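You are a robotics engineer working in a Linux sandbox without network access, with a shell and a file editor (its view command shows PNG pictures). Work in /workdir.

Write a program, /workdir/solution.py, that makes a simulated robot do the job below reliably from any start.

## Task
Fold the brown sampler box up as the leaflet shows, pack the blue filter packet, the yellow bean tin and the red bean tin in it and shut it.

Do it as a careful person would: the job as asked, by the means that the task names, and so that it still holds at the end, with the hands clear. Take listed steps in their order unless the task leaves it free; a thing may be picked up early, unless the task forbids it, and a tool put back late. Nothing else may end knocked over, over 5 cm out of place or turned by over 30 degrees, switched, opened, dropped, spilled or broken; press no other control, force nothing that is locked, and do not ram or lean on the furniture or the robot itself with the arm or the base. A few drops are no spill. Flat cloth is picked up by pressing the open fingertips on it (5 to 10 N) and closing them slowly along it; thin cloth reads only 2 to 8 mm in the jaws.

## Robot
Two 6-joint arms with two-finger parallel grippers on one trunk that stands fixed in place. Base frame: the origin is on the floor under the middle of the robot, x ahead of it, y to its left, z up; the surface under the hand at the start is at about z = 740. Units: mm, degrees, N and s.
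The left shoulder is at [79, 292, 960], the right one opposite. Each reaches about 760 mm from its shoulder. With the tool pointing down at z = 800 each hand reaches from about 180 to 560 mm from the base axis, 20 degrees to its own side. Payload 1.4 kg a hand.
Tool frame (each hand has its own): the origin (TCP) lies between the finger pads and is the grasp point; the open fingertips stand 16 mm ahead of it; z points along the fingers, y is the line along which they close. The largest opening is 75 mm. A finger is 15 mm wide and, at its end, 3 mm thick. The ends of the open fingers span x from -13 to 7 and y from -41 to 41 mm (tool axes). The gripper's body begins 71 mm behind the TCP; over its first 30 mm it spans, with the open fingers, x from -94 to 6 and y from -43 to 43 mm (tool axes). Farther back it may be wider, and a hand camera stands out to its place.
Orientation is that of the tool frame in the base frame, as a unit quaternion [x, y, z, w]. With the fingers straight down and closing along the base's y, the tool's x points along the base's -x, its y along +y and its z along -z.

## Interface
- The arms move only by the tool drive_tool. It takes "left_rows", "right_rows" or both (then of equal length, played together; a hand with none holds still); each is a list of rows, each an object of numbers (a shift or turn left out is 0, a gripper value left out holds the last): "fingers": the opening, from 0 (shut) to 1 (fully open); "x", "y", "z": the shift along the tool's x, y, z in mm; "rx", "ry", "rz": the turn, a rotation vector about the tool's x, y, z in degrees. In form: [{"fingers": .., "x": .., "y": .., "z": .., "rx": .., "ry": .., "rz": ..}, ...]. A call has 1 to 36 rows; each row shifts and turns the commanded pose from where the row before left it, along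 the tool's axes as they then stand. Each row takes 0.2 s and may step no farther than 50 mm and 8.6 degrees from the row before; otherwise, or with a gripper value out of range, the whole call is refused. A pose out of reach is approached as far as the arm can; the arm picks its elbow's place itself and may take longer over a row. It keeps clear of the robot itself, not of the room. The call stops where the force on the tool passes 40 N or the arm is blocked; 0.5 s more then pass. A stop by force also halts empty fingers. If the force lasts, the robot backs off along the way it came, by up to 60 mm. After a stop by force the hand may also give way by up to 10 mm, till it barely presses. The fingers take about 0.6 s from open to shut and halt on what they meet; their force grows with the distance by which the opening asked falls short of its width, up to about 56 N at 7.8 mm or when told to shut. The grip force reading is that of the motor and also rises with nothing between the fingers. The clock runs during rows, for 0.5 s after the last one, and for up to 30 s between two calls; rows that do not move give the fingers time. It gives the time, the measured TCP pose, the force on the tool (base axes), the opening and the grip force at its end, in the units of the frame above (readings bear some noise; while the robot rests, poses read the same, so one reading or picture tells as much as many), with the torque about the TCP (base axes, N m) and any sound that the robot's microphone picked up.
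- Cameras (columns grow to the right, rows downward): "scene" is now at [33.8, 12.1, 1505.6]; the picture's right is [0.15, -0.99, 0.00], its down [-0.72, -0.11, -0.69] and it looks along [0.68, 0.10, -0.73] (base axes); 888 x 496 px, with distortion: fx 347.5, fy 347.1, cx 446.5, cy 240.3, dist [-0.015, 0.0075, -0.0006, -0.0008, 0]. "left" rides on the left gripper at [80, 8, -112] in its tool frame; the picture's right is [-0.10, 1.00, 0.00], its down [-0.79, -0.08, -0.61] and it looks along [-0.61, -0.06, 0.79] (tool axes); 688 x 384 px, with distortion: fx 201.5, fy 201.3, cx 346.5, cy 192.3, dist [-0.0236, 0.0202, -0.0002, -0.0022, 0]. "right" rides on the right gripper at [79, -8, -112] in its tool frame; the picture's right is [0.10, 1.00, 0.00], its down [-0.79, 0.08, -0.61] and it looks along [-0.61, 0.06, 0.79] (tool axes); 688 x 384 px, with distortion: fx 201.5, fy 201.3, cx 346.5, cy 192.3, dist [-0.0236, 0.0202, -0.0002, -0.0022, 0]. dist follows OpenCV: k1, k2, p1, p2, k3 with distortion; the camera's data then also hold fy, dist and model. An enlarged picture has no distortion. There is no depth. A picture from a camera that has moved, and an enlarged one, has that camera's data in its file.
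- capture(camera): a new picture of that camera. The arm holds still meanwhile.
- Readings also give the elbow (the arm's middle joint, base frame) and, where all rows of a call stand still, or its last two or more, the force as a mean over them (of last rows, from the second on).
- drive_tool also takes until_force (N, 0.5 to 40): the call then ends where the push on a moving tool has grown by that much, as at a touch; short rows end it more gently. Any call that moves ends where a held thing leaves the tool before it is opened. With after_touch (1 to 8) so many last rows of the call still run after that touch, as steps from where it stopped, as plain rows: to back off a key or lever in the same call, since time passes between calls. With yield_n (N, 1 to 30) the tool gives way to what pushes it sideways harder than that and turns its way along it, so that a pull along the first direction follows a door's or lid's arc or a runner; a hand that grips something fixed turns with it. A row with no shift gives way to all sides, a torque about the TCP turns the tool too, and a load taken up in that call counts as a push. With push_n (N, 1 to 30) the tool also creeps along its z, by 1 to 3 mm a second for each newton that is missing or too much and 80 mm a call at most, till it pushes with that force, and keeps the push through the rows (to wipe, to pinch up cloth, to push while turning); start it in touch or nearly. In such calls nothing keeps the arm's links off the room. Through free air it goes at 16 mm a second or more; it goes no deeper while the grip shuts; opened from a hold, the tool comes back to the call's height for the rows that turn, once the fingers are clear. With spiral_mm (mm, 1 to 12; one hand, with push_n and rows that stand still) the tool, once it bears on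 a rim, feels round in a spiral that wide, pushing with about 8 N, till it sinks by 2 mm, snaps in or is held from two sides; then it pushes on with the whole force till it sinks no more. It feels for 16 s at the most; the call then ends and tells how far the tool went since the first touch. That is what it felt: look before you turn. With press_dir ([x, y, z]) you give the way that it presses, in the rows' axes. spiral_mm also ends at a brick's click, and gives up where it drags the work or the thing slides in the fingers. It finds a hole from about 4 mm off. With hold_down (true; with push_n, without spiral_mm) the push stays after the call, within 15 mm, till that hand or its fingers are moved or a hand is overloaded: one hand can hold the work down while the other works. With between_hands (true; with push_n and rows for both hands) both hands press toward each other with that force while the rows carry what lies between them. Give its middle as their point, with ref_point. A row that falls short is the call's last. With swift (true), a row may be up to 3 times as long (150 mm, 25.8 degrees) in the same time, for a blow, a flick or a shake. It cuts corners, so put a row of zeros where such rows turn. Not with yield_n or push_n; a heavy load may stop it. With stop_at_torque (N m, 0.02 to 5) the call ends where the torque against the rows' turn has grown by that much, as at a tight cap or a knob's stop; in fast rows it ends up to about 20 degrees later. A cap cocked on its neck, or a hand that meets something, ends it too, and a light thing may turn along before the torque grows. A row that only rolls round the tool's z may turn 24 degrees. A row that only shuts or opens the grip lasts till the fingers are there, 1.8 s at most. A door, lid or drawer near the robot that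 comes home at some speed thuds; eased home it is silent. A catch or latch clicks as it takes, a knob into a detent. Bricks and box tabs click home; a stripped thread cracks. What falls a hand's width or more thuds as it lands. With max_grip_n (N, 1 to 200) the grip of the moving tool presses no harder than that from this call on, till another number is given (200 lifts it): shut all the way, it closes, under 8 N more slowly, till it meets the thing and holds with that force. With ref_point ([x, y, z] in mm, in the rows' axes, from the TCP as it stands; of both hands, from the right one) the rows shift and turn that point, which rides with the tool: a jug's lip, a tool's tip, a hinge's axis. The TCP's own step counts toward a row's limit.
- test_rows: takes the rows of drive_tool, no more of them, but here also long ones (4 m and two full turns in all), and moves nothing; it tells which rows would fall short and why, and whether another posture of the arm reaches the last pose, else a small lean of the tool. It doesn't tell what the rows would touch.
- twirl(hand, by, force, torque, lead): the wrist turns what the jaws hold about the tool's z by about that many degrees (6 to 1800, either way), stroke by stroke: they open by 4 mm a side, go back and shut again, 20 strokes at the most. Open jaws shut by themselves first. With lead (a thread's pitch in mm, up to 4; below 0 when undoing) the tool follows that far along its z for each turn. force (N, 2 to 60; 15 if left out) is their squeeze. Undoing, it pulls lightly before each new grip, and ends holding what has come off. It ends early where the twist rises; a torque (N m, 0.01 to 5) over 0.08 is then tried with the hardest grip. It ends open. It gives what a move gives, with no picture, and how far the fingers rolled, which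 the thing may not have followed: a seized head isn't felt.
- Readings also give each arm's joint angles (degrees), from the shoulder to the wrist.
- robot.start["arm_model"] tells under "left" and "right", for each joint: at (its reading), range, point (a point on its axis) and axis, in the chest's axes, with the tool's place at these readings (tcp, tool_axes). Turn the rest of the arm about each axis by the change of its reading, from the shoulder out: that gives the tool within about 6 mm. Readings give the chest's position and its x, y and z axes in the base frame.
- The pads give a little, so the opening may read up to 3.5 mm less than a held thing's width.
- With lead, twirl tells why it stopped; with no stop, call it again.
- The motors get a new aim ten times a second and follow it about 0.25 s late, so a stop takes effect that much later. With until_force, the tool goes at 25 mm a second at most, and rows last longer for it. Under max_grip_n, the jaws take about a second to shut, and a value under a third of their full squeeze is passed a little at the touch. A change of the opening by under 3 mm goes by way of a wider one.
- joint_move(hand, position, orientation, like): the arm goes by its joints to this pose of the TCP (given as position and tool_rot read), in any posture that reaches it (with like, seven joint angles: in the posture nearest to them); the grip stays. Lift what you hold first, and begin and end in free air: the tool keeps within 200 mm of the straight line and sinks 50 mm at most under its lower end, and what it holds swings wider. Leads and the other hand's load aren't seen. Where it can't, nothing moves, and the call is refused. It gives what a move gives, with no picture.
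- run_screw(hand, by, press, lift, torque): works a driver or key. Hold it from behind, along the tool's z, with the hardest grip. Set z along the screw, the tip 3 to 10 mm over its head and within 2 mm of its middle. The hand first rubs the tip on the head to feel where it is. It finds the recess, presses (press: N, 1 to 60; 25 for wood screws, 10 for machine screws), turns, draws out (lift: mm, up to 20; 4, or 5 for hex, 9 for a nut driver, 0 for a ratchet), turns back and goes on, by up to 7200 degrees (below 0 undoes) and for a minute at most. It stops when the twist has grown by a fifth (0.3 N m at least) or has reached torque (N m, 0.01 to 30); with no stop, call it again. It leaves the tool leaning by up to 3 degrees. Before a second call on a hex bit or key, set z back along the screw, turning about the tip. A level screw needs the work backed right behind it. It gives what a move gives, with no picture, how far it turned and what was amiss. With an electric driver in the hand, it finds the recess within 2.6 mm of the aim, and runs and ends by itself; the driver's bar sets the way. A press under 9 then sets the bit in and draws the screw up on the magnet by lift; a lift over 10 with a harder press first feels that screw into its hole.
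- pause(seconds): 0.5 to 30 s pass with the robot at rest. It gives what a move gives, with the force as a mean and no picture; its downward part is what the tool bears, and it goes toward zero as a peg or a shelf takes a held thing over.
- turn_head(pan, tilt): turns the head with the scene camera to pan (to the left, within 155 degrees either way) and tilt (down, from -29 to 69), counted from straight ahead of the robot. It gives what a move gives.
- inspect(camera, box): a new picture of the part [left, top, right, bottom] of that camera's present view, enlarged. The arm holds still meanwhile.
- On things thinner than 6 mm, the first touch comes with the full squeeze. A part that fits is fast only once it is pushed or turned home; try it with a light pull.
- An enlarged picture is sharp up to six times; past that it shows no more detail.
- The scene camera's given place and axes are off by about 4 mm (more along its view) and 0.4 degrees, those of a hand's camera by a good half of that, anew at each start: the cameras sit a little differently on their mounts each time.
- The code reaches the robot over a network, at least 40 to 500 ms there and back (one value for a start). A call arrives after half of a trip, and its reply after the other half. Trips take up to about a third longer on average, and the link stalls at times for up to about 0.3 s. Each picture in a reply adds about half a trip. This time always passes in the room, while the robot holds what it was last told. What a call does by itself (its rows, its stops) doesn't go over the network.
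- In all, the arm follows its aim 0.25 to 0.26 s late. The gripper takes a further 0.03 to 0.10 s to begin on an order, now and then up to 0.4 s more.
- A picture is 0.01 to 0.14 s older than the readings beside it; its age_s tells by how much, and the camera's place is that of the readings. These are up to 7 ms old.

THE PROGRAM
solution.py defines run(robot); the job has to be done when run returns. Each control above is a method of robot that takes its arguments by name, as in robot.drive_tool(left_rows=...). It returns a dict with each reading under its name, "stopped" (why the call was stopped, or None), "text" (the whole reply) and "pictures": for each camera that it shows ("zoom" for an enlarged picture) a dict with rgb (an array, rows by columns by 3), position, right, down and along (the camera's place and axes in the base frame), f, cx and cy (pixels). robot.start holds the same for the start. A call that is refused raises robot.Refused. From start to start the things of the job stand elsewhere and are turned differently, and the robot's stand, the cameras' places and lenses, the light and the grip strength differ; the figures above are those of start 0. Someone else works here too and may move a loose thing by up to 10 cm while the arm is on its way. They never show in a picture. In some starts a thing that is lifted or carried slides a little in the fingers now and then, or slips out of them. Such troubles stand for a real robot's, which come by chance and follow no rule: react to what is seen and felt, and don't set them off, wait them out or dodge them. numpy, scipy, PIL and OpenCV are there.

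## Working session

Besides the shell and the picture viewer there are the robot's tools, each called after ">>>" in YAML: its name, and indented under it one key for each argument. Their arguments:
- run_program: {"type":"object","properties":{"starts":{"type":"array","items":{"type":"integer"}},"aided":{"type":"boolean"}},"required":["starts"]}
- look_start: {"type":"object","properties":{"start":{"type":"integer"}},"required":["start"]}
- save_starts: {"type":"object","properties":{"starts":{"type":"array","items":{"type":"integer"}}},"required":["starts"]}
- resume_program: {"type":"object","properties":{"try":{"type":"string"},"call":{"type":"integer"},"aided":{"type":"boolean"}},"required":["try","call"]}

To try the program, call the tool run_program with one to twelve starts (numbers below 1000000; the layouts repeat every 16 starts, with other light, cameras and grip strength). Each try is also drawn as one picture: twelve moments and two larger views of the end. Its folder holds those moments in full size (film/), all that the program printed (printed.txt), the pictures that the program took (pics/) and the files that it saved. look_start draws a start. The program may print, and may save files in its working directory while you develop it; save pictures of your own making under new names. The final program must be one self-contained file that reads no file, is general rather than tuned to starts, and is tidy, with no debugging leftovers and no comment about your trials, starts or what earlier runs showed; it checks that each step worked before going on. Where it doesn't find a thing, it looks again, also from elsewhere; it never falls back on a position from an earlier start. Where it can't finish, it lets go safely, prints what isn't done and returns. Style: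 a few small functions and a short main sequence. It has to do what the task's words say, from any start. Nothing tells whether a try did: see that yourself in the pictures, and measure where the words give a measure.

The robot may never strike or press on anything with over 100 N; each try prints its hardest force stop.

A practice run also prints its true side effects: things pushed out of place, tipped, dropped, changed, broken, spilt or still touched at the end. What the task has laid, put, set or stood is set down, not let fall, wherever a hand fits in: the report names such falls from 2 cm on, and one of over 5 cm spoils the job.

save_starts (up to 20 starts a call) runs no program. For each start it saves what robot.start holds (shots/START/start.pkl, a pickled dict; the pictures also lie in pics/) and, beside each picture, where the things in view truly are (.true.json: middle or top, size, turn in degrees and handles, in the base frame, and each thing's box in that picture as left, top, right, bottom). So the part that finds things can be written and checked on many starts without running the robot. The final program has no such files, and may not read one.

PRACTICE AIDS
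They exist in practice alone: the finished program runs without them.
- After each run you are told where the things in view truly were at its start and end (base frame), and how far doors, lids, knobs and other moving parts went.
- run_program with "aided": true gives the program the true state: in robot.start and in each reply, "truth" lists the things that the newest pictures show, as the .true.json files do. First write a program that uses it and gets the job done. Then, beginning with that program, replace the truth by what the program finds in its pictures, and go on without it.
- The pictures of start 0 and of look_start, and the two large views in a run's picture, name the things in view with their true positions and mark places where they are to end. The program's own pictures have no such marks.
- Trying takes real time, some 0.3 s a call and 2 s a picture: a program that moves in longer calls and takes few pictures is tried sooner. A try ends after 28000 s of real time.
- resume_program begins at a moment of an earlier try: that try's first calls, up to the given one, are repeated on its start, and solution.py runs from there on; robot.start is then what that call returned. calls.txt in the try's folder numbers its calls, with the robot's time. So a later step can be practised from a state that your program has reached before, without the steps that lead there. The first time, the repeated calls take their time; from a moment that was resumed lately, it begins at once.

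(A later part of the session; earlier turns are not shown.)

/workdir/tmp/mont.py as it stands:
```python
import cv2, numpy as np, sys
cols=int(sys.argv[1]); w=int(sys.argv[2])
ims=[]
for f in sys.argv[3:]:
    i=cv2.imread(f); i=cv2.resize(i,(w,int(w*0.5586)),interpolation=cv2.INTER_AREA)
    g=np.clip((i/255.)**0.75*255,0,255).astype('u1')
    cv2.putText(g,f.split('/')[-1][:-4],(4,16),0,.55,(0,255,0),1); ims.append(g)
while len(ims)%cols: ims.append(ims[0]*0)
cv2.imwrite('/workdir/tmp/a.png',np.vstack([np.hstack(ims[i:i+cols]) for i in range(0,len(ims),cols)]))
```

View /workdir/tmp/a.png

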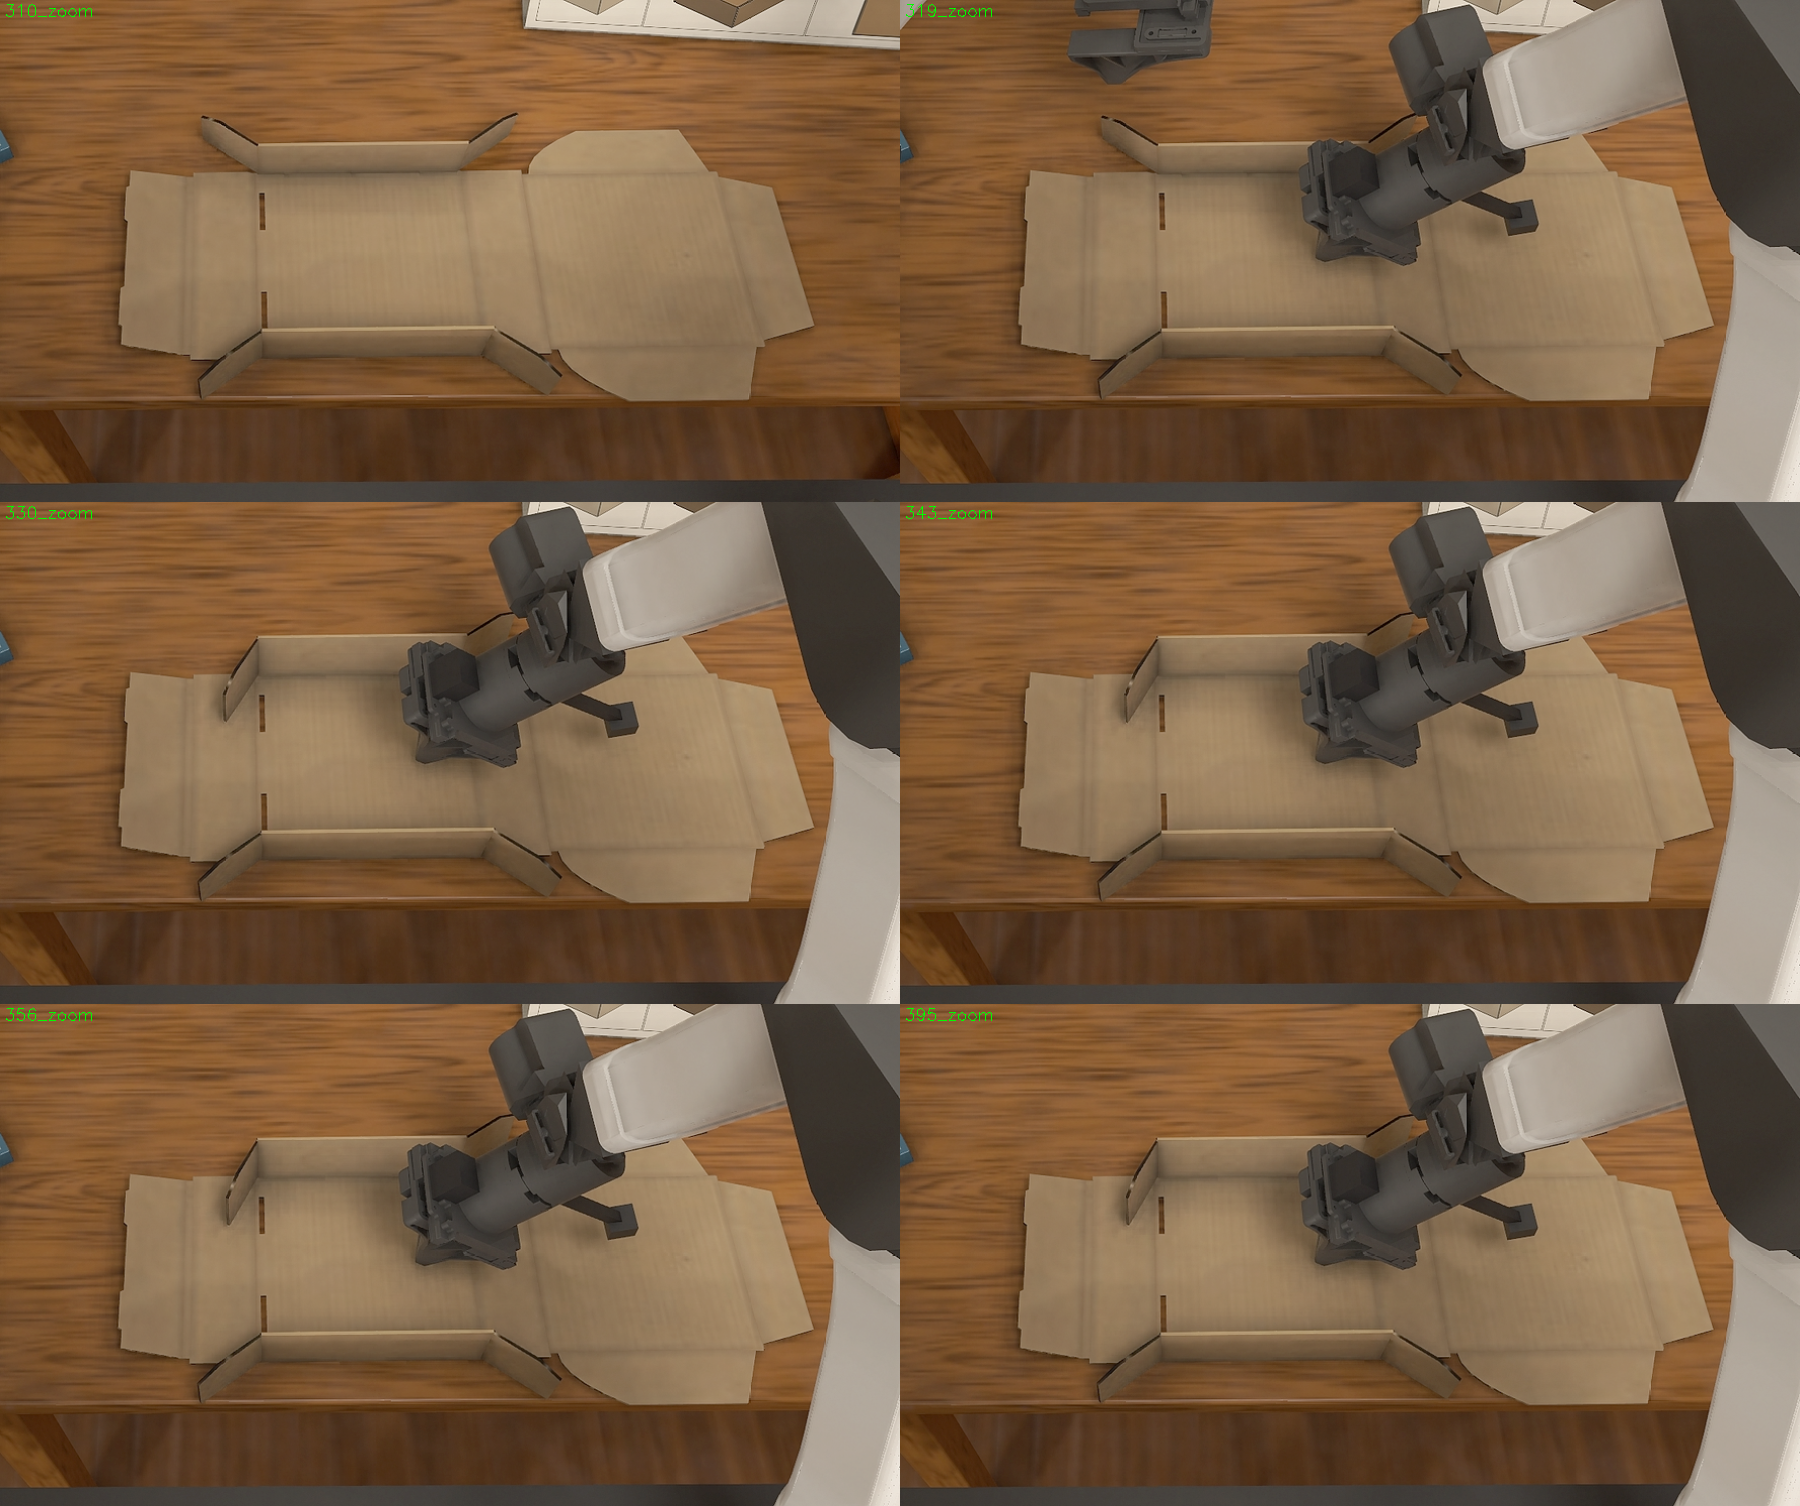

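```bash
cd /workdir && P=runs/065_start167/film; python3 tmp/mont.py 2 900 $P/08_372s.png $P/09_459s.png $P/10_606s.png $P/11_651s.png; tail -n 42 runs/065_start167/calls.txt | cut -c1-200; ls runs | grep -E "064|062"; grep -n -A28 "STEP folding the far front ear" runs/064_start151/log.txt | cut -c1-200
```

```text
311 551.9 s drive_tool
312 552.8 s drive_tool
313 554.6 s joint_move
314 554.9 s inspect
315 557.0 s joint_move
316 557.2 s inspect
317 559.5 s drive_tool
318 562.9 s drive_tool
319 575.7 s pause
320 577.7 s drive_tool
321 579.2 s drive_tool
322 580.6 s drive_tool
323 582.5 s drive_tool
324 583.5 s drive_tool
325 585.3 s joint_move
326 585.6 s inspect
327 587.7 s joint_move
328 587.9 s inspect
329 590.2 s drive_tool
330 593.4 s drive_tool
331 606.1 s pause
332 608.2 s drive_tool
333 610.0 s drive_tool
334 611.5 s drive_tool
335 613.4 s drive_tool
336 614.4 s drive_tool
337 616.1 s joint_move
338 616.4 s inspect
339 618.5 s joint_move
340 618.7 s inspect
341 621.0 s drive_tool
342 624.1 s drive_tool
343 636.8 s pause
344 638.9 s drive_tool
345 640.6 s drive_tool
346 641.9 s drive_tool
347 643.8 s drive_tool
348 644.8 s drive_tool
349 646.5 s joint_move
350 646.8 s inspect
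351 649.7 s drive_tool
352 651.0 s joint_move
062_start151
064_start104
064_start105
064_start151
064_start23
064_start96
250:281 STEP folding the far front ear 0 t 495 real 722 cpu 16
251-283    .press_on:5 r tip [  1.2 -44.3  14.9] e [1.2 0.2 1.6] 0.6 F [0 0 2] w 0.0 g 40.7
252-284    .press_on:6 r tip [ -0.7 -44.7   4.7] e [-0.7 -0.2  0.4] 0.3 F [0 0 0] w 0.0 g 40.3
253-285    .press_on:6 r tip [ -0.5 -44.1   3.7] e [-0.5  0.4  1.4] 0.3 F [ 0 -1  2] w 0.0 g 40.5
254-286    .press_on:6 r tip [ -0.6 -44.2   2.8] e [-0.6  0.3  2.5] 0.4 F [-3 -2  6] w 0.0 g 40.5
255-287    .press_on:7 r tip [  0.8 -45.6   3.3] e [ 0.8 -1.1  0.6] 0.3 F [ 1 -2 21] w 0.0 g 39.9
256-289   LOC q 0.77 moved 0.0 err [-1.6 -0.6  0.2]
257-290    .turn_ear:11 l tip [114.3 128.5  24.9] e [-2.6  0.7 -0.1] 0.6 F [-8  3  0] w 37.8 g 0.1
258-290   INSET 0
259-291    .turn_ear:20 l tip [43.9 64.  27. ] e [ 2.7 -3.1  2. ] 1.1 F [ 3  0 -1] w 11.9 g 0.7
260-292     PEEK {'far front ear': 112.5, 'far wall': 87.4}
261-293    .turn_ear:20 l tip [51.9 47.6 30.4] e [ 6.3 -3.8  2.4] 1.7 F [ 4 -3  1] w 16.7 g 0.5
262-294     PEEK {'far front ear': 128.9, 'far wall': 85.0}
263-295    .turn_ear:20 l tip [60.  33.2 33.8] e [ 7.3 -3.   1.8] 2.7 F [ 4 -4  0] w 16.7 g 0.4
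264-296     PEEK {'far front ear': 144.6, 'far wall': 82.4}
265-298    .turn_ear:22 l tip [40.7 87.6 34.5] e [-0.8  1.7 -1.5] 0.5 F [-1  0 -1] w 16.7 g 0.1
266-299    .turn_ear:24 l tip [40.5 88.7 35.3] e [-1.   2.9 -0.7] 0.7 F [0 2 0] w 2.8 g 8.2
267-300    .turn_ear:25 l tip [35.6 89.5 28.2] e [-6.   3.7 10.2] 1.4 F [-2  1 11] w 2.9 g 9.0
268-301    .turn_ear:26 l tip [37.  85.3 93.6] e [ 0.5 -0.2 -1.4] 0.5 F [ 1  0 -3] w 19.6 g 0.1
269-302    .park:3 l tip [ 37.3  85.7 108.1] e [ 0.7  0.1 -1.9] 0.6 F [ 0  0 -2] w 19.6 g 0.2
270-304   SEE T=5 I=15 nw=94 nfe=-38 nbe=-39 fw=92 ffe=86 fbe=-37 | q 0.77 true fw 92 ffe 83 | [ 377.8 -101.4] 1 moved [-0.1  0.1 -0. ] err [-1.8 -0.5  0.2]
271-304 STEP folding the near front ear 0 t 540 real 783 cpu 17
272-306   LOC q 0.75 moved 0.6 err [-1.2 -0.4  0.1]
273-307    .turn_ear:11 l tip [-119.4  127.1   25.9] e [-2.  -0.4  0.9] 0.2 F [ 0 -1  1] w 37.8 g 0.0
274-308    .turn_ear:13 l tip [-69.4 135.9  93.4] e [ 0.   0.7 -1.6] 0.3 F [ 0  0 -2] w 37.9 g 0.0
275-309    .park:3 l tip [-69.8 135.2 108.1] e [-0.4 -0.  -1.9] 0.3 F [-1  2 -1] w 37.9 g 0.0
276-311   SEE T=5 I=15 nw=94 nfe=5 nbe=-39 fw=92 ffe=86 fbe=-37 | q 0.78 true nw 94 nfe 4 | [ 378.  -101.3] 1 moved [-0.3 -0.1  0.1] err [-1.5 -0.5  0.2]
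277-311 STEP folding the near front ear 1 t 553 real 806 cpu 17
278-313   LOC q 0.76 moved 0.3 err [-1.5 -0.2  0.2]
```

View /workdir/tmp/a.png

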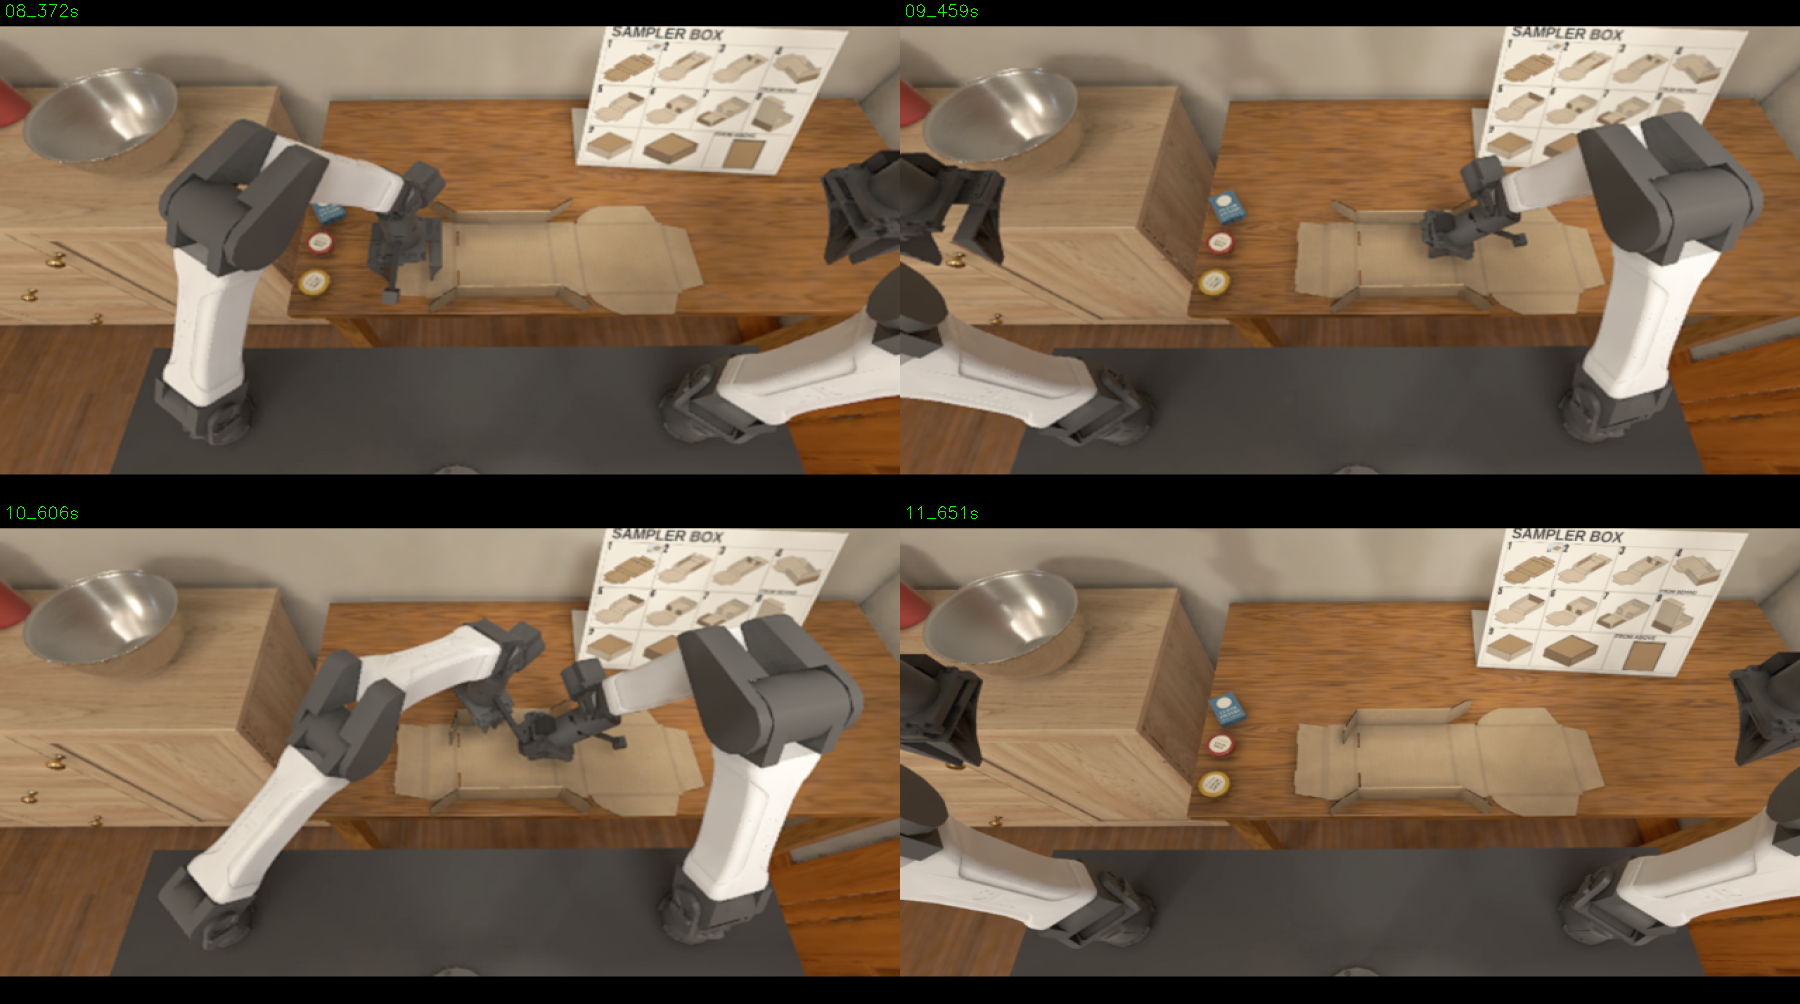

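```bash
cd /workdir && python3 -c "
import cv2
i=cv2.imread('runs/065_start167/film/10_606s.png');print(i.shape)
h,w=i.shape[:2]
c=i[int(h*.2):int(h*.66),int(w*.38):int(w*.75)]
cv2.imwrite('tmp/a.png',cv2.resize(c,None,fx=1400/c.shape[1],fy=1400/c.shape[1],interpolation=cv2.INTER_CUBIC))"; for r in 064_start104 064_start105 064_start23 064_start96; do echo $r; grep -A32 "STEP folding the far front ear 0" runs/$r/log.txt | grep -E "turn_ear|PEEK|INSET|SEE|LOC" | cut -c1-170; done
```

```text
(400, 640, 3)
064_start104
319   LOC q 0.80 moved 0.2 err [-0.1  0.2  0.2]
320    .turn_ear:11 l tip [104.8 135.2  25.7] e [-2.   1.3  0.7] 0.2 F [ 3 -2  0] w 37.9 g 0.0
320   INSET -8
321    .turn_ear:20 l tip [43.6 64.2 25.5] e [ 2.4 -2.9  0.5] 0.9 F [-6  6  2] w 12.1 g 0.4
322     PEEK {'far front ear': 113.0, 'far wall': 87.2}
323    .turn_ear:20 l tip [45.6 42.  29. ] e [ 5.9 -4.   1. ] 1.9 F [-5  6  1] w 17.2 g 0.1
324     PEEK {'far front ear': 129.9, 'far wall': 83.7}
325    .turn_ear:20 l tip [56.5 24.4 34.7] e [ 8.2 -5.1  2.7] 5.0 F [-6  6  0] w 17.1 g 0.1
326     PEEK {'far front ear': 78.3, 'far wall': 79.3}
328    .turn_ear:22 l tip [41.2 87.2 34.4] e [-0.4  1.3 -1.6] 0.5 F [-2  2 -1] w 17.1 g 0.1
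329    .turn_ear:24 l tip [41.  86.6 35.2] e [-0.6  0.8 -0.8] 0.3 F [ 1 -1  0] w 0.0 g 28.3
330    .turn_ear:25 l tip [40.2 87.6 17.8] e [-1.4  1.7 -0.2] 0.4 F [-5  4  1] w 0.0 g 28.6
331    .turn_ear:26 l tip [38.2 84.2 92.5] e [ 1.6 -1.4 -2.5] 0.3 F [ 5 -3  0] w 19.9 g 0.0
334   SEE T=5 I=20 nw=94 nfe=-39 nbe=-41 fw=80 ffe=61 fbe=-25 | q 0.79 true fw 79 ffe 63 | [ 412.1 -105.8] -2 moved [-0.   0.1  0. ] err [-0.2  0.2  0.2]
336   LOC q 0.77 moved 0.1 err [-0.3  0.3  0.2]
337    .turn_ear:11 l tip [ 43.1 111.5  27.5] e [ 0.4 -0.7  2.5] 0.1 F [-1  0  1] w 38.2 g 0.1
337   INSET 6
338    .turn_ear:20 l tip [42.8 62.1 25.9] e [ 1.6 -5.   0.9] 1.1 F [-6  5  0] w 11.9 g 0.6
339     PEEK {'far front ear': 113.4, 'far wall': 80.0}
340    .turn_ear:20 l tip [53.6 51.4 26.8] e [ 3.5 -4.  -1.2] 1.5 F [-6  6  1] w 17.0 g 0.9
341     PEEK {'far front ear': 125.8, 'far wall': 79.2}
342    .turn_ear:20 l tip [63.3 36.8 32. ] e [ 7.3 -4.5  0. ] 3.9 F [-3  4 -2] w 17.0 g 1.0
343     PEEK {'far front ear': 139.2, 'far wall': 79.2}
345    .turn_ear:22 l tip [42.7 85.6 36.8] e [ 1.2 -0.2  0.8] 0.4 F [ 4 -3  0] w 17.1 g 0.1
346    .turn_ear:24 l tip [39.5 88.  35.6] e [-2.   2.1 -0.4] 0.6 F [ 3 -2  1] w 2.8 g 8.2
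064_start105
314   LOC q 0.77 moved 0.1 err [ 0.3 -0.2 -0. ]
315    .turn_ear:11 l tip [ 96.9 137.2  27.4] e [-0.2  0.1  2.4] 0.3 F [ 2 -1  2] w 38.4 g 0.1
315   INSET -8
316    .turn_ear:20 l tip [43.5 63.7 25.6] e [ 2.3 -3.4  0.6] 1.3 F [-4  3  0] w 12.4 g 0.4
317     PEEK {'far front ear': 110.4, 'far wall': 84.8}
318    .turn_ear:20 l tip [45.4 42.2 28.7] e [ 5.7 -3.9  0.7] 1.5 F [-4  7  0] w 17.3 g 0.5
319     PEEK {'far front ear': 128.5, 'far wall': 83.6}
320    .turn_ear:20 l tip [55.4 24.3 34.5] e [ 7.  -5.2  2.5] 2.2 F [-6  6  2] w 17.3 g 0.1
321     PEEK {'far front ear': 141.3, 'far wall': 79.3}
323    .turn_ear:22 l tip [40.3 85.6 34.6] e [-1.3 -0.2 -1.4] 0.4 F [-2  1 -1] w 17.3 g 0.0
324    .turn_ear:24 l tip [40.9 85.2 35. ] e [-0.7 -0.7 -1. ] 0.3 F [-1  1 -1] w 0.1 g 29.0
325    .turn_ear:25 l tip [41.3 85.3 20.4] e [-0.3 -0.5  2.4] 0.3 F [ 0 -1  1] w 0.1 g 29.1
326    .turn_ear:26 l tip [35.4 86.3 92.8] e [-1.2  0.7 -2.2] 0.4 F [ 0  1 -1] w 20.0 g 0.1
329   SEE T=7 I=23 nw=89 nfe=-21 nbe=-22 fw=80 ffe=61 fbe=-13 | q 0.75 true fw 80 ffe 62 | [370.8 -85.2] -0 moved [-0.   0.1  0. ] err [ 0.2 -0.1  0. ]
331   LOC q 0.74 moved 0.0 err [ 0.2 -0.1  0. ]
332    .turn_ear:11 l tip [ 43.1 112.2  26.5] e [ 0.2 -0.4  1.5] 0.2 F [1 1 2] w 38.0 g 0.1
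332   INSET 6
333    .turn_ear:20 l tip [44.8 63.  26.4] e [ 3.6 -4.   1.4] 1.3 F [-4  4  1] w 11.9 g 0.2
334     PEEK {'far front ear': 110.8, 'far wall': 79.4}
335    .turn_ear:20 l tip [55.3 50.1 29.4] e [ 5.2 -5.4  1.4] 1.6 F [-5  4  2] w 17.2 g 0.6
336     PEEK {'far front ear': 124.8, 'far wall': 77.4}
337    .turn_ear:20 l tip [63.4 37.8 32. ] e [ 7.4 -3.5 -0. ] 1.6 F [-5  6 -1] w 17.2 g 0.3
338     PEEK {'far front ear': 141.6, 'far wall': 76.5}
340    .turn_ear:22 l tip [41.4 85.9 34.3] e [-0.2  0.1 -1.7] 0.4 F [ 3 -4 -2] w 17.0 g 0.0
341    .turn_ear:24 l tip [40.7 86.9 34.4] e [-0.9  1.1 -1.6] 0.4 F [-3  3  1] w 2.9 g 8.7
064_start23
275   LOC q 0.80 moved 0.0 err [-0.5 -1.  -0.5]
276    .turn_ear:11 l tip [105.5 134.5  24.7] e [ 1.8 -0.6 -0.3] 0.4 F [ 0 -1  1] w 38.3 g 0.0
276   INSET -8
277    .turn_ear:20 l tip [44.5 64.  27.6] e [ 3.3 -3.   2.6] 1.3 F [-3  4  1] w 11.8 g 0.4
278     PEEK {'far front ear': 112.4, 'far wall': 86.0}
279    .turn_ear:20 l tip [44.  41.2 29.9] e [ 4.3 -4.8  1.9] 1.6 F [-5  6  0] w 16.7 g 0.1
280     PEEK {'far front ear': 131.3, 'far wall': 85.2}
281    .turn_ear:20 l tip [55.  24.1 32.7] e [ 6.6 -5.4  0.7] 2.5 F [ 7 -5 -1] w 16.7 g 0.2
282     PEEK {'far front ear': 69.1, 'far wall': 79.3}
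284    .turn_ear:22 l tip [40.1 87.  33.4] e [-1.5  1.2 -2.6] 0.5 F [-2  2  0] w 16.7 g 0.1
285    .turn_ear:24 l tip [41.2 85.5 35.5] e [-0.3 -0.3 -0.5] 0.2 F [-3  2 -1] w 0.0 g 41.2
286    .turn_ear:25 l tip [40.3 85.2 20.1] e [-1.3 -0.7  2.1] 0.2 F [0 1 2] w 0.0 g 41.4
287    .turn_ear:26 l tip [37.  86.1 93.3] e [ 0.5  0.5 -1.7] 0.4 F [-1  0 -3] w 20.2 g 0.1
290   SEE T=4 I=17 nw=88 nfe=-20 nbe=-20 fw=80 ffe=67 fbe=-20 | q 0.75 true fw 79 ffe 66 | [376.7 -91.8] -0 moved [ 0. -0.  0.] err [-0.5 -1.  -0.5]
292   LOC q 0.78 moved 0.2 err [-0.6 -0.9 -0.5]
293    .turn_ear:11 l tip [ 40.6 105.6  25.6] e [ 0.2 -2.1  0.6] 0.3 F [-2  2  1] w 38.3 g 0.0
293   INSET 6
294    .turn_ear:20 l tip [44.8 62.6 27. ] e [ 3.7 -4.5  2. ] 1.6 F [-2  3  0] w 11.8 g 0.0
295     PEEK {'far front ear': 112.7, 'far wall': 79.5}
296    .turn_ear:20 l tip [54.  50.1 29.9] e [ 3.9 -5.3  1.9] 1.8 F [0 1 0] w 16.9 g 0.6
297     PEEK {'far front ear': 125.7, 'far wall': 77.8}
298    .turn_ear:20 l tip [59.8 39.6 29.9] e [ 3.8 -1.6 -2.1] 0.8 F [ 3 -2  0] w 16.9 g 0.4
299     PEEK {'far front ear': 151.0, 'far wall': 77.4}
301    .turn_ear:22 l tip [37.7 88.  32.3] e [-3.8  2.2 -3.7] 0.8 F [ 2 -1 -2] w 17.0 g 0.1
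302    .turn_ear:24 l tip [39.2 87.9 35.8] e [-2.4  2.1 -0.2] 0.6 F [ 4 -2  1] w 2.7 g 22.6
064_start96
314   LOC q 0.81 moved 0.1 err [-0.3  0.1 -0.7]
315    .turn_ear:11 l tip [103.3 135.   26.6] e [-0.4 -0.2  1.6] 0.3 F [ 3 -3 -1] w 37.5 g 0.1
315   INSET -8
316    .turn_ear:20 l tip [43.8 64.8 25.4] e [ 2.6 -2.3  0.4] 0.9 F [-5  6  0] w 11.8 g 0.5
317     PEEK {'far front ear': 114.0, 'far wall': 85.9}
318    .turn_ear:20 l tip [46.8 40.6 30.9] e [ 7.1 -5.5  2.9] 1.8 F [1 1 0] w 16.6 g 0.2
319     PEEK {'far front ear': 132.4, 'far wall': 85.0}
320    .turn_ear:20 l tip [55.7 24.4 33.4] e [ 7.4 -5.1  1.4] 4.8 F [-6  5  0] w 16.6 g 0.1
321     PEEK {'far front ear': 123.5, 'far wall': 80.6}
323    .turn_ear:22 l tip [40.7 87.  34.6] e [-0.8  1.2 -1.4] 0.3 F [ 3 -3 -1] w 16.6 g 0.0
324    .turn_ear:24 l tip [42.3 85.4 37.4] e [ 0.8 -0.4  1.4] 0.3 F [-3  2  0] w 0.0 g 42.0
325    .turn_ear:25 l tip [41.7 86.  20.1] e [0.1 0.2 2.1] 0.4 F [0 1 1] w 0.0 g 42.5
326    .turn_ear:26 l tip [36.3 86.5 91.9] e [-0.2  0.9 -3.1] 0.5 F [ 0  0 -1] w 20.1 g 0.2
329   SEE T=3 I=18 nw=94 nfe=-41 nbe=-42 fw=82 ffe=64 fbe=-20 | q 0.82 true fw 81 ffe 65 | [411.1 -91.7] -0 moved [-0.1  0.1  0. ] err [-0.4  0.2 -0.7]
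331   LOC q 0.82 moved 0.1 err [-0.3  0.3 -0.7]
332    .turn_ear:11 l tip [ 41.2 110.   27.4] e [-0.3 -0.2  2.4] 0.3 F [0 0 1] w 37.8 g 0.0
332   INSET 6
333    .turn_ear:20 l tip [45.1 62.1 27.5] e [ 3.9 -5.   2.5] 1.6 F [-1  1  0] w 12.0 g 0.5
334     PEEK {'far front ear': 114.4, 'far wall': 80.7}
335    .turn_ear:20 l tip [54.5 51.1 29.4] e [ 4.4 -4.4  1.4] 1.5 F [-6  6  0] w 17.0 g 0.6
336     PEEK {'far front ear': 127.9, 'far wall': 77.5}
337    .turn_ear:20 l tip [62.3 37.5 32.8] e [ 6.3 -3.8  0.8] 3.9 F [-6  5  0] w 17.0 g 0.4
338     PEEK {'far front ear': 144.9, 'far wall': 77.4}
340    .turn_ear:22 l tip [42.1 86.  35.8] e [ 0.5  0.1 -0.2] 0.4 F [ 6 -5 -1] w 16.9 g 0.1
341    .turn_ear:24 l tip [41.8 87.2 36.3] e [0.2 1.4 0.3] 0.4 F [ 5 -4  0] w 2.7 g 8.4
```

View /workdir/tmp/a.png

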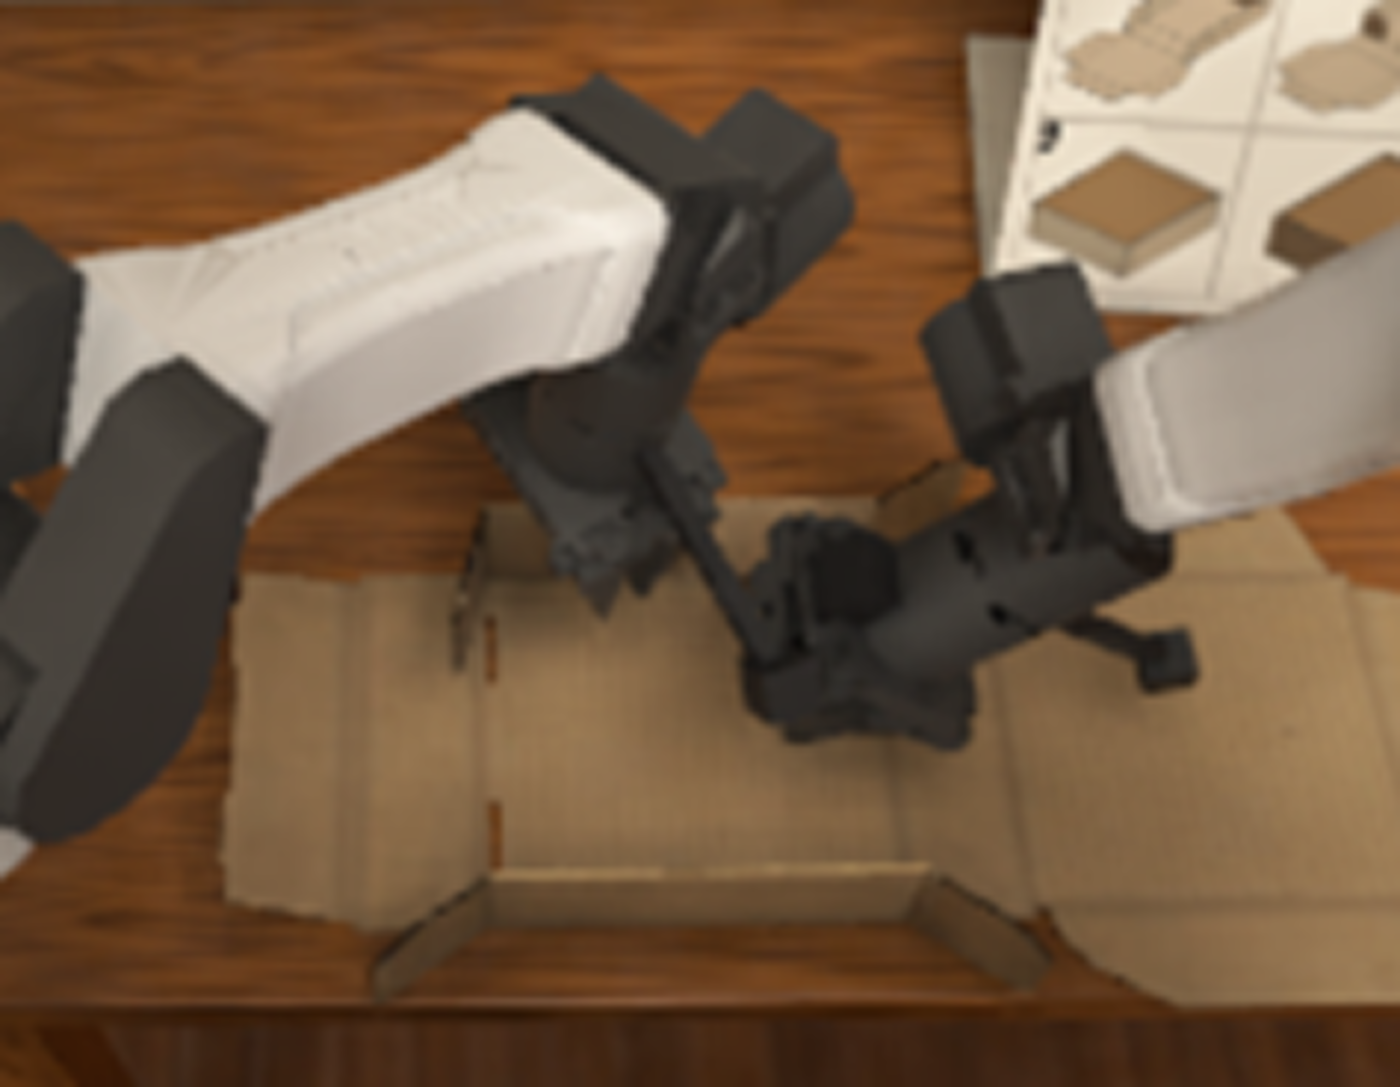

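```bash
cd /workdir && cat tmp/recal.py; cat src/b_sight.py | sed -n 1,201p; cat runs/065_start167/pics/224_scene.json
```

```text
import sys,pickle,json,glob,numpy as np
from PIL import Image
sys.path.insert(0,'.')
import solution_clean_059 as S
from solution_clean_059 import *
np.set_printoptions(precision=1,suppress=True,linewidth=200)
d='runs/062_start151/pics/'
def load(f):
    p=json.load(open(f[:-3]+'json'));p['rgb']=np.array(Image.open(f).convert('RGB'));return p
fs=[f for f in sorted(glob.glob(d+'*.png')) if '/000_' not in f]
start=pickle.load(open('shots/151/start.pkl','rb'))
print({k:start[k] for k in('left_position','right_position')},start['pictures']['scene']['position'])
class R: pass
r=R();r.start=start
bot=Bot(r);bot.go=lambda **k:None
def call(control,**k):
    if control=='turn_head': return
    f=fs.pop(0);return dict(pictures={('zoom' if control=='inspect' else k['camera']):load(f)})
bot.call=call
ls=S.least_squares
def spy(f,x,**k):
    o=ls(f,x,**k);m=o.fun[:-15].reshape(-1,6);print(len(m),norm(m[:,:3],axis=1),norm(m[:,3:],axis=1),o.x);return o
S.least_squares=spy
sc=Scene(bot);print(sc.box[:3,3],yaw_of(sc.box),untwist(sc.lens),sc.near,sc.far,sc.home[:3,3])
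# ---------------------------------------------------------------- pictures

def camera_pose(picture):
    u, _, v = np.linalg.svd(np.column_stack([picture["right"], picture["down"], picture["along"]]))
    return pose_of(u @ v, picture["position"])


def project(picture, points):
    """The pixels of points that are given in the camera's frame."""
    x, y = np.moveaxis(points[..., :2] / np.maximum(points[..., 2:], 1), -1, 0)
    if "dist" in picture:
        (k1, k2, p1, p2, k3), r2 = picture["dist"], np.minimum(x * x + y * y, 9)
        radial = 1 + r2 * (k1 + r2 * (k2 + r2 * k3))
        x, y = x * radial + 2 * p1 * x * y + p2 * (r2 + 2 * x * x), y * radial + p1 * (r2 + 2 * y * y) + 2 * p2 * x * y
    return np.stack([x * picture["f"] + picture["cx"], y * picture.get("fy", picture["f"]) + picture["cy"]], -1)


def sample(image, pixels):
    columns, rows = (np.atleast_2d(pixels[..., axis]).astype("f4") for axis in (0, 1))
    return cv2.remap(image, columns, rows, cv2.INTER_LINEAR)


def filled(shape, polygons):
    image = np.zeros(shape, "f4")
    for polygon in np.round(polygons[np.isfinite(polygons[:, 0, 0])] * 8).astype("i4"):
        cv2.fillConvexPoly(image, polygon, 1, shift=3)
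    return image


class Sight:
    """A picture, prepared for comparing it with the box and the goods. Panels whose angle is NaN are left out.

    Its tone tells how much more orange than the card a pixel is: wood has about 0.5, grey -0.5 and blue -1.
    Its hue is about 0 for the first two of these, above for red and below for yellow.
    """

    def __init__(self, picture, camera, card_tone):
        self.picture, self.eye, self.from_base = picture, camera[:3, 3], inv(camera)
        smooth = cv2.GaussianBlur(picture["rgb"].astype("f4"), (0, 0), 0.8)
        red, green, blue = np.moveaxis(np.log(smooth + 8), 2, 0)
        self.tone, self.hue = red - blue - float(card_tone), 0.55 * red + 0.45 * blue - green
        self.light = np.log(smooth.mean(2) + 20)
        self.known = 1 - cv2.dilate(cv2.erode((self.tone < -0.28).astype("f4"), np.ones((3, 3))), np.ones((9, 9)))
        wood = np.clip((self.tone - 0.1) / 0.3, 0, 1)
        self.card = (1 - 2 * wood) * self.known
        inland = 1 - cv2.dilate(wood, np.ones((3, 3)))
        self.slopes = np.dstack([*(cv2.GaussianBlur(slope, (0, 0), 0.7) / 0.1 for slope in np.gradient(wood)),
                                 *(slope * inland / 0.03 for slope in np.gradient(self.light))])
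        self.support = 0

    def from_above(self, image, xs, ys, z=TABLE):
        """An image of the picture's size, redrawn on a level grid."""
        grid = np.stack(np.meshgrid(xs, ys, [z], indexing="ij"), -1)[:, :, 0]
        return sample(image, project(self.picture, apply(self.from_base, grid)))

    def tone_of_blank(self, box):
        """The tone where the flat blank lies; its darker places may be hidden by the robot."""
        points = apply(self.from_base @ box, [(x, y, CARD) for x in range(-70, 71, 10) for y in range(-300, 180, 10)])
        tone, light = (sample(image, project(self.picture, points)) for image in (self.tone, self.light))
        return np.median(tone[light >= np.percentile(light, 97) - 0.3])

    def search(self, image, polygons, pose, reach, turns, pitch=3, contrast=1):
        """How well, and in which pose near this one, a shape's silhouette best covers the image's bright parts.

        With contrast 1 only the step across the silhouette's rim counts, with 0 only its area.
        """
        def silhouette(turned):
            rays = apply(turned, polygons) - self.eye
            return (self.eye + rays * (z - self.eye[2]) / rays[..., 2:] - pose[:3, 3])[..., 1::-1] / pitch

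        z, poses = pose[2, 3] + np.nanmin(polygons[..., 2]), [pose @ pose_of(rz(turn), 0) for turn in turns]
        half, steps = int(np.nanmax(np.abs([silhouette(turned) for turned in poses]))) + 15 // pitch, reach // pitch
        span = pitch * np.arange(-half - steps, half + steps + 1)
        view, matches = self.from_above(image, pose[0, 3] + span, pose[1, 3] + span, z), []
        for turned in poses:
            shape = filled((2 * half + 1,) * 2, silhouette(turned) + half)
            pattern = shape - contrast * cv2.blur(shape, (27 // pitch,) * 2)
            _, best, _, at = cv2.minMaxLoc(cv2.matchTemplate(view, pattern, cv2.TM_CCORR))
            shift = pitch * np.r_[at[1] - steps, at[0] - steps, 0]
            matches.append((best / np.vdot(shape, pattern), shifted(turned, shift)))
        return max(matches, key=lambda match: match[0])

    def find_box(self, box, angles, reach, turns):
        return self.search(self.card, panel_corners(panel_poses(np.eye(4), angles)), box, reach, turns)

    def find_tin(self, name, place, reach):
        """Search for the pale label in a tin's coloured lid; from close by, its size tells how far off it is."""
        colour = np.clip((self.hue - np.median(self.hue)) * (3 if "red" in name else -4), 0, 1) * (self.tone > 0)
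        _, place = self.search(-colour, LABEL, place, reach, [0])
        ray = apply(place, LABEL[0].mean(0)) - self.eye
        return max((self.search(-colour, LABEL, shifted(place, ray * rise / ray[2]), 6, [0], 1)
                    for rise in (range(-6, 4) if norm(ray) < 250 else [0])), key=lambda match: match[0])

    def find_packet(self, walls, place, reach):
        """Search for the packet's blue body, which these walls may hide in part."""
        in_sight = 1 - filled(self.tone.shape, project(self.picture, apply(self.from_base, walls)))
        blue = np.clip((-0.55 - self.tone) / 0.3, 0, 1) - np.clip((self.tone + 0.2) / 0.3, 0, 1) * in_sight
        for reach, turns, pitch in ((reach, range(-90, 90, 6), 3), (15, range(-9, 10, 3), 1), (4, range(-2, 3), 1)):
            match, place = self.search(blue, PACKET, place, reach, turns, pitch, 0)
        return match, place

    def pixels(self, box, angles, rim):
        return project(self.picture, placed(panel_poses(self.from_base @ box, angles), rim))

    def edges(self, box, angles, offsets, mask, inner=0.5):
        """The visible rim, its pixels and normals, and how much of an edge lies at each offset from it.

        Where a panel's cut side shows, the rim between that side and its face counts `inner` times.
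        """
        rim, sides = visible_rim(self.from_base @ box, angles)
        ends = self.pixels(box, angles, rim)
        normals = (ends[:, 1] - ends[:, 0])[:, ::-1] * [-1, 1]
        normals /= norm(normals, axis=1)[:, None] + 1e-9
        points = ends.mean(1)[:, None] + offsets[:, None] * normals[:, None]
        wood, light = np.einsum("pokc,pc->kpo", sample(self.slopes, points).reshape(*points.shape, 2), normals[:, ::-1])
        steep = np.maximum(wood * sides[:, None], 0) + abs(light)
        weights = sample(mask, ends.mean(1)).T * np.where(sides, 1, inner)[:, None]
        return rim, points, normals, (steep / (steep + 1) - 0.25) * weights

    def unexplained(self, box, angles):
        """Where the picture shows neither the robot nor a rim of the box's known panels."""
        ends = self.pixels(box, angles, visible_rim(self.from_base @ box, angles)[0])
        return cv2.polylines(self.known.copy(), ends.round().astype("i4"), False, 0, 3)

    def score(self, box, angles, mask, inner):
        """How well the box's rims lie on edges of the picture, and its silhouette on card."""
        corners = project(self.picture, panel_corners(panel_poses(self.from_base @ box, angles)))
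        return (self.edges(box, angles, np.array([-0.7, 0, 0.7]), mask, inner)[3].max(1).sum()
                + 0.015 * np.vdot(self.card, filled(self.card.shape, corners)))

    def snap(self, state, spreads, reaches):
        """The state, a function of some values with these spreads, whose rims lie best on the nearest edges."""
        def misses(values):
            return ((self.pixels(*state(values), rim).mean(1) - targets) * normals).sum(1)

        values, stiffness = np.zeros(len(spreads)), np.diag(1.0 / np.square(spreads))
        for reach in reaches:
            offsets = np.arange(-reach, reach + 0.1, 0.25 if reach < 5 else 1)
            rim, points, normals, strength = self.edges(*state(values), offsets, self.known)
            targets, weights = points[np.arange(len(rim)), strength.argmax(1)], np.maximum(strength.max(1), 0)
            miss, change = misses(values), 0 * values
            slopes = np.column_stack([(misses(values + step) - miss) / 0.01 for step in 0.01 * np.eye(len(values))])
            for width in max(0.5, reach / 6) * np.array([6, 3, 2, 1, 1, 1]):
                weighted = slopes.T * weights / (1 + ((miss + slopes @ change) / width) ** 2)
                change = -np.linalg.solve(weighted @ slopes + stiffness, weighted @ miss + stiffness @ values)
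            values = values + change
        self.support = ((abs(miss) < 1) & (weights > 0.1)).sum() / max(100, sample(self.known, targets).sum())
        return state(values)


# ---------------------------------------------------------------- reading the box's state

def varied(box, angles, names):
    """The box's state as a function of its shift and turn on the table and of changes of the named angles."""
    return lambda values: (box @ pose_of(rz(values[2]), [*values[:2], 0]),
                           angles | {name: angles[name] + change for name, change in zip(names, values[3:])})


def climb(score, angles, names, steps):
    """The nearby angles with the best score, sought along each named one with ever shorter steps."""
    best = score(angles)
    for step, name, sign in product(steps, names, (1, -1)):
        while (worth := score(moved := angles | {name: angles[name] + sign * step})) > best:
            angles, best = moved, worth
    return angles


def guesses(name):
    """Angles that a panel and those which move with it may have after it was worked on."""
    if name == "front wall":
        return [{name: a, "wall top": 0.45 * b, "inner wall": 0.55 * b}
                for a in range(0, 91, 6) for b in range(20, 181, 20)]
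    if name == "inner wall":
        return [{"wall top": 0.2 * a, name: 0.8 * a} for a in range(0, 45, 2)]
    if name == "lid":
        return [{"back wall": a, name: b} for a in range(0, 91, 10) for b in range(0, 91, 10)]
    return [{name: a} for a in np.arange(-60 if "ear" in name else 0, 110, 2)]


def unknown(names):
    """The angles that are not known once the named panels have been worked on."""
    return {key: np.nan for name in names for key in guesses(name)[0]}


def track(sight, box, last, names, reach, turn):
    """How well the box shows, its pose and its angles, given its likely state and the panels to read, parents first."""
    angles, loose = last | unknown(names), list(unknown(names))
    match, box = sight.find_box(box, angles, reach, np.arange(-turn, turn + 1, 1.5))
    box, _ = sight.snap(varied(box, angles, []), [10, 10, 3], (6, 4, 2.5))
    for name in names:
        def score(state):
            inner = 0 if name in ("far wall", "far wing") else 0.5  # their two rims may lie on the same edge
            return sight.score(box, state, mask, inner) - 0.15 * min(25, abs(state[name] - last[name]))

        mask, choices = sight.unexplained(box, angles), guesses(name)
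        angles = max((angles | guess for guess in choices), key=score)
        if len(choices[0]) > 1:
            angles = climb(score, angles, choices[0], (5, 5, 2.5, 2.5, 1))
    box, angles = sight.snap(varied(box, angles, loose), [3, 3, 1] + [3] * len(loose), (2.5, 1.5))
    return min(match, sight.support), box, angles

{"position": [18.9, 0.0, 1486.2], "right": [-0.0006, -1.0, 0.0], "down": [-0.8832, 0.0005, -0.4691], "along": [0.4691, -0.0003, -0.8832], "f": 431.7, "cx": 446.5, "cy": 240.3, "fy": 431.3, "dist": [-0.015, 0.0075, -0.0006, -0.0008, 0], "model": "radial", "age_s": 0.023}
```

>>> save_starts:
  starts: [167,154]

```text
shots/167: start.pkl, pics/000_scene.true.json, pics/000_right.true.json, pics/000_left.true.json
shots/154: start.pkl, pics/000_scene.true.json, pics/000_right.true.json, pics/000_left.true.json
```

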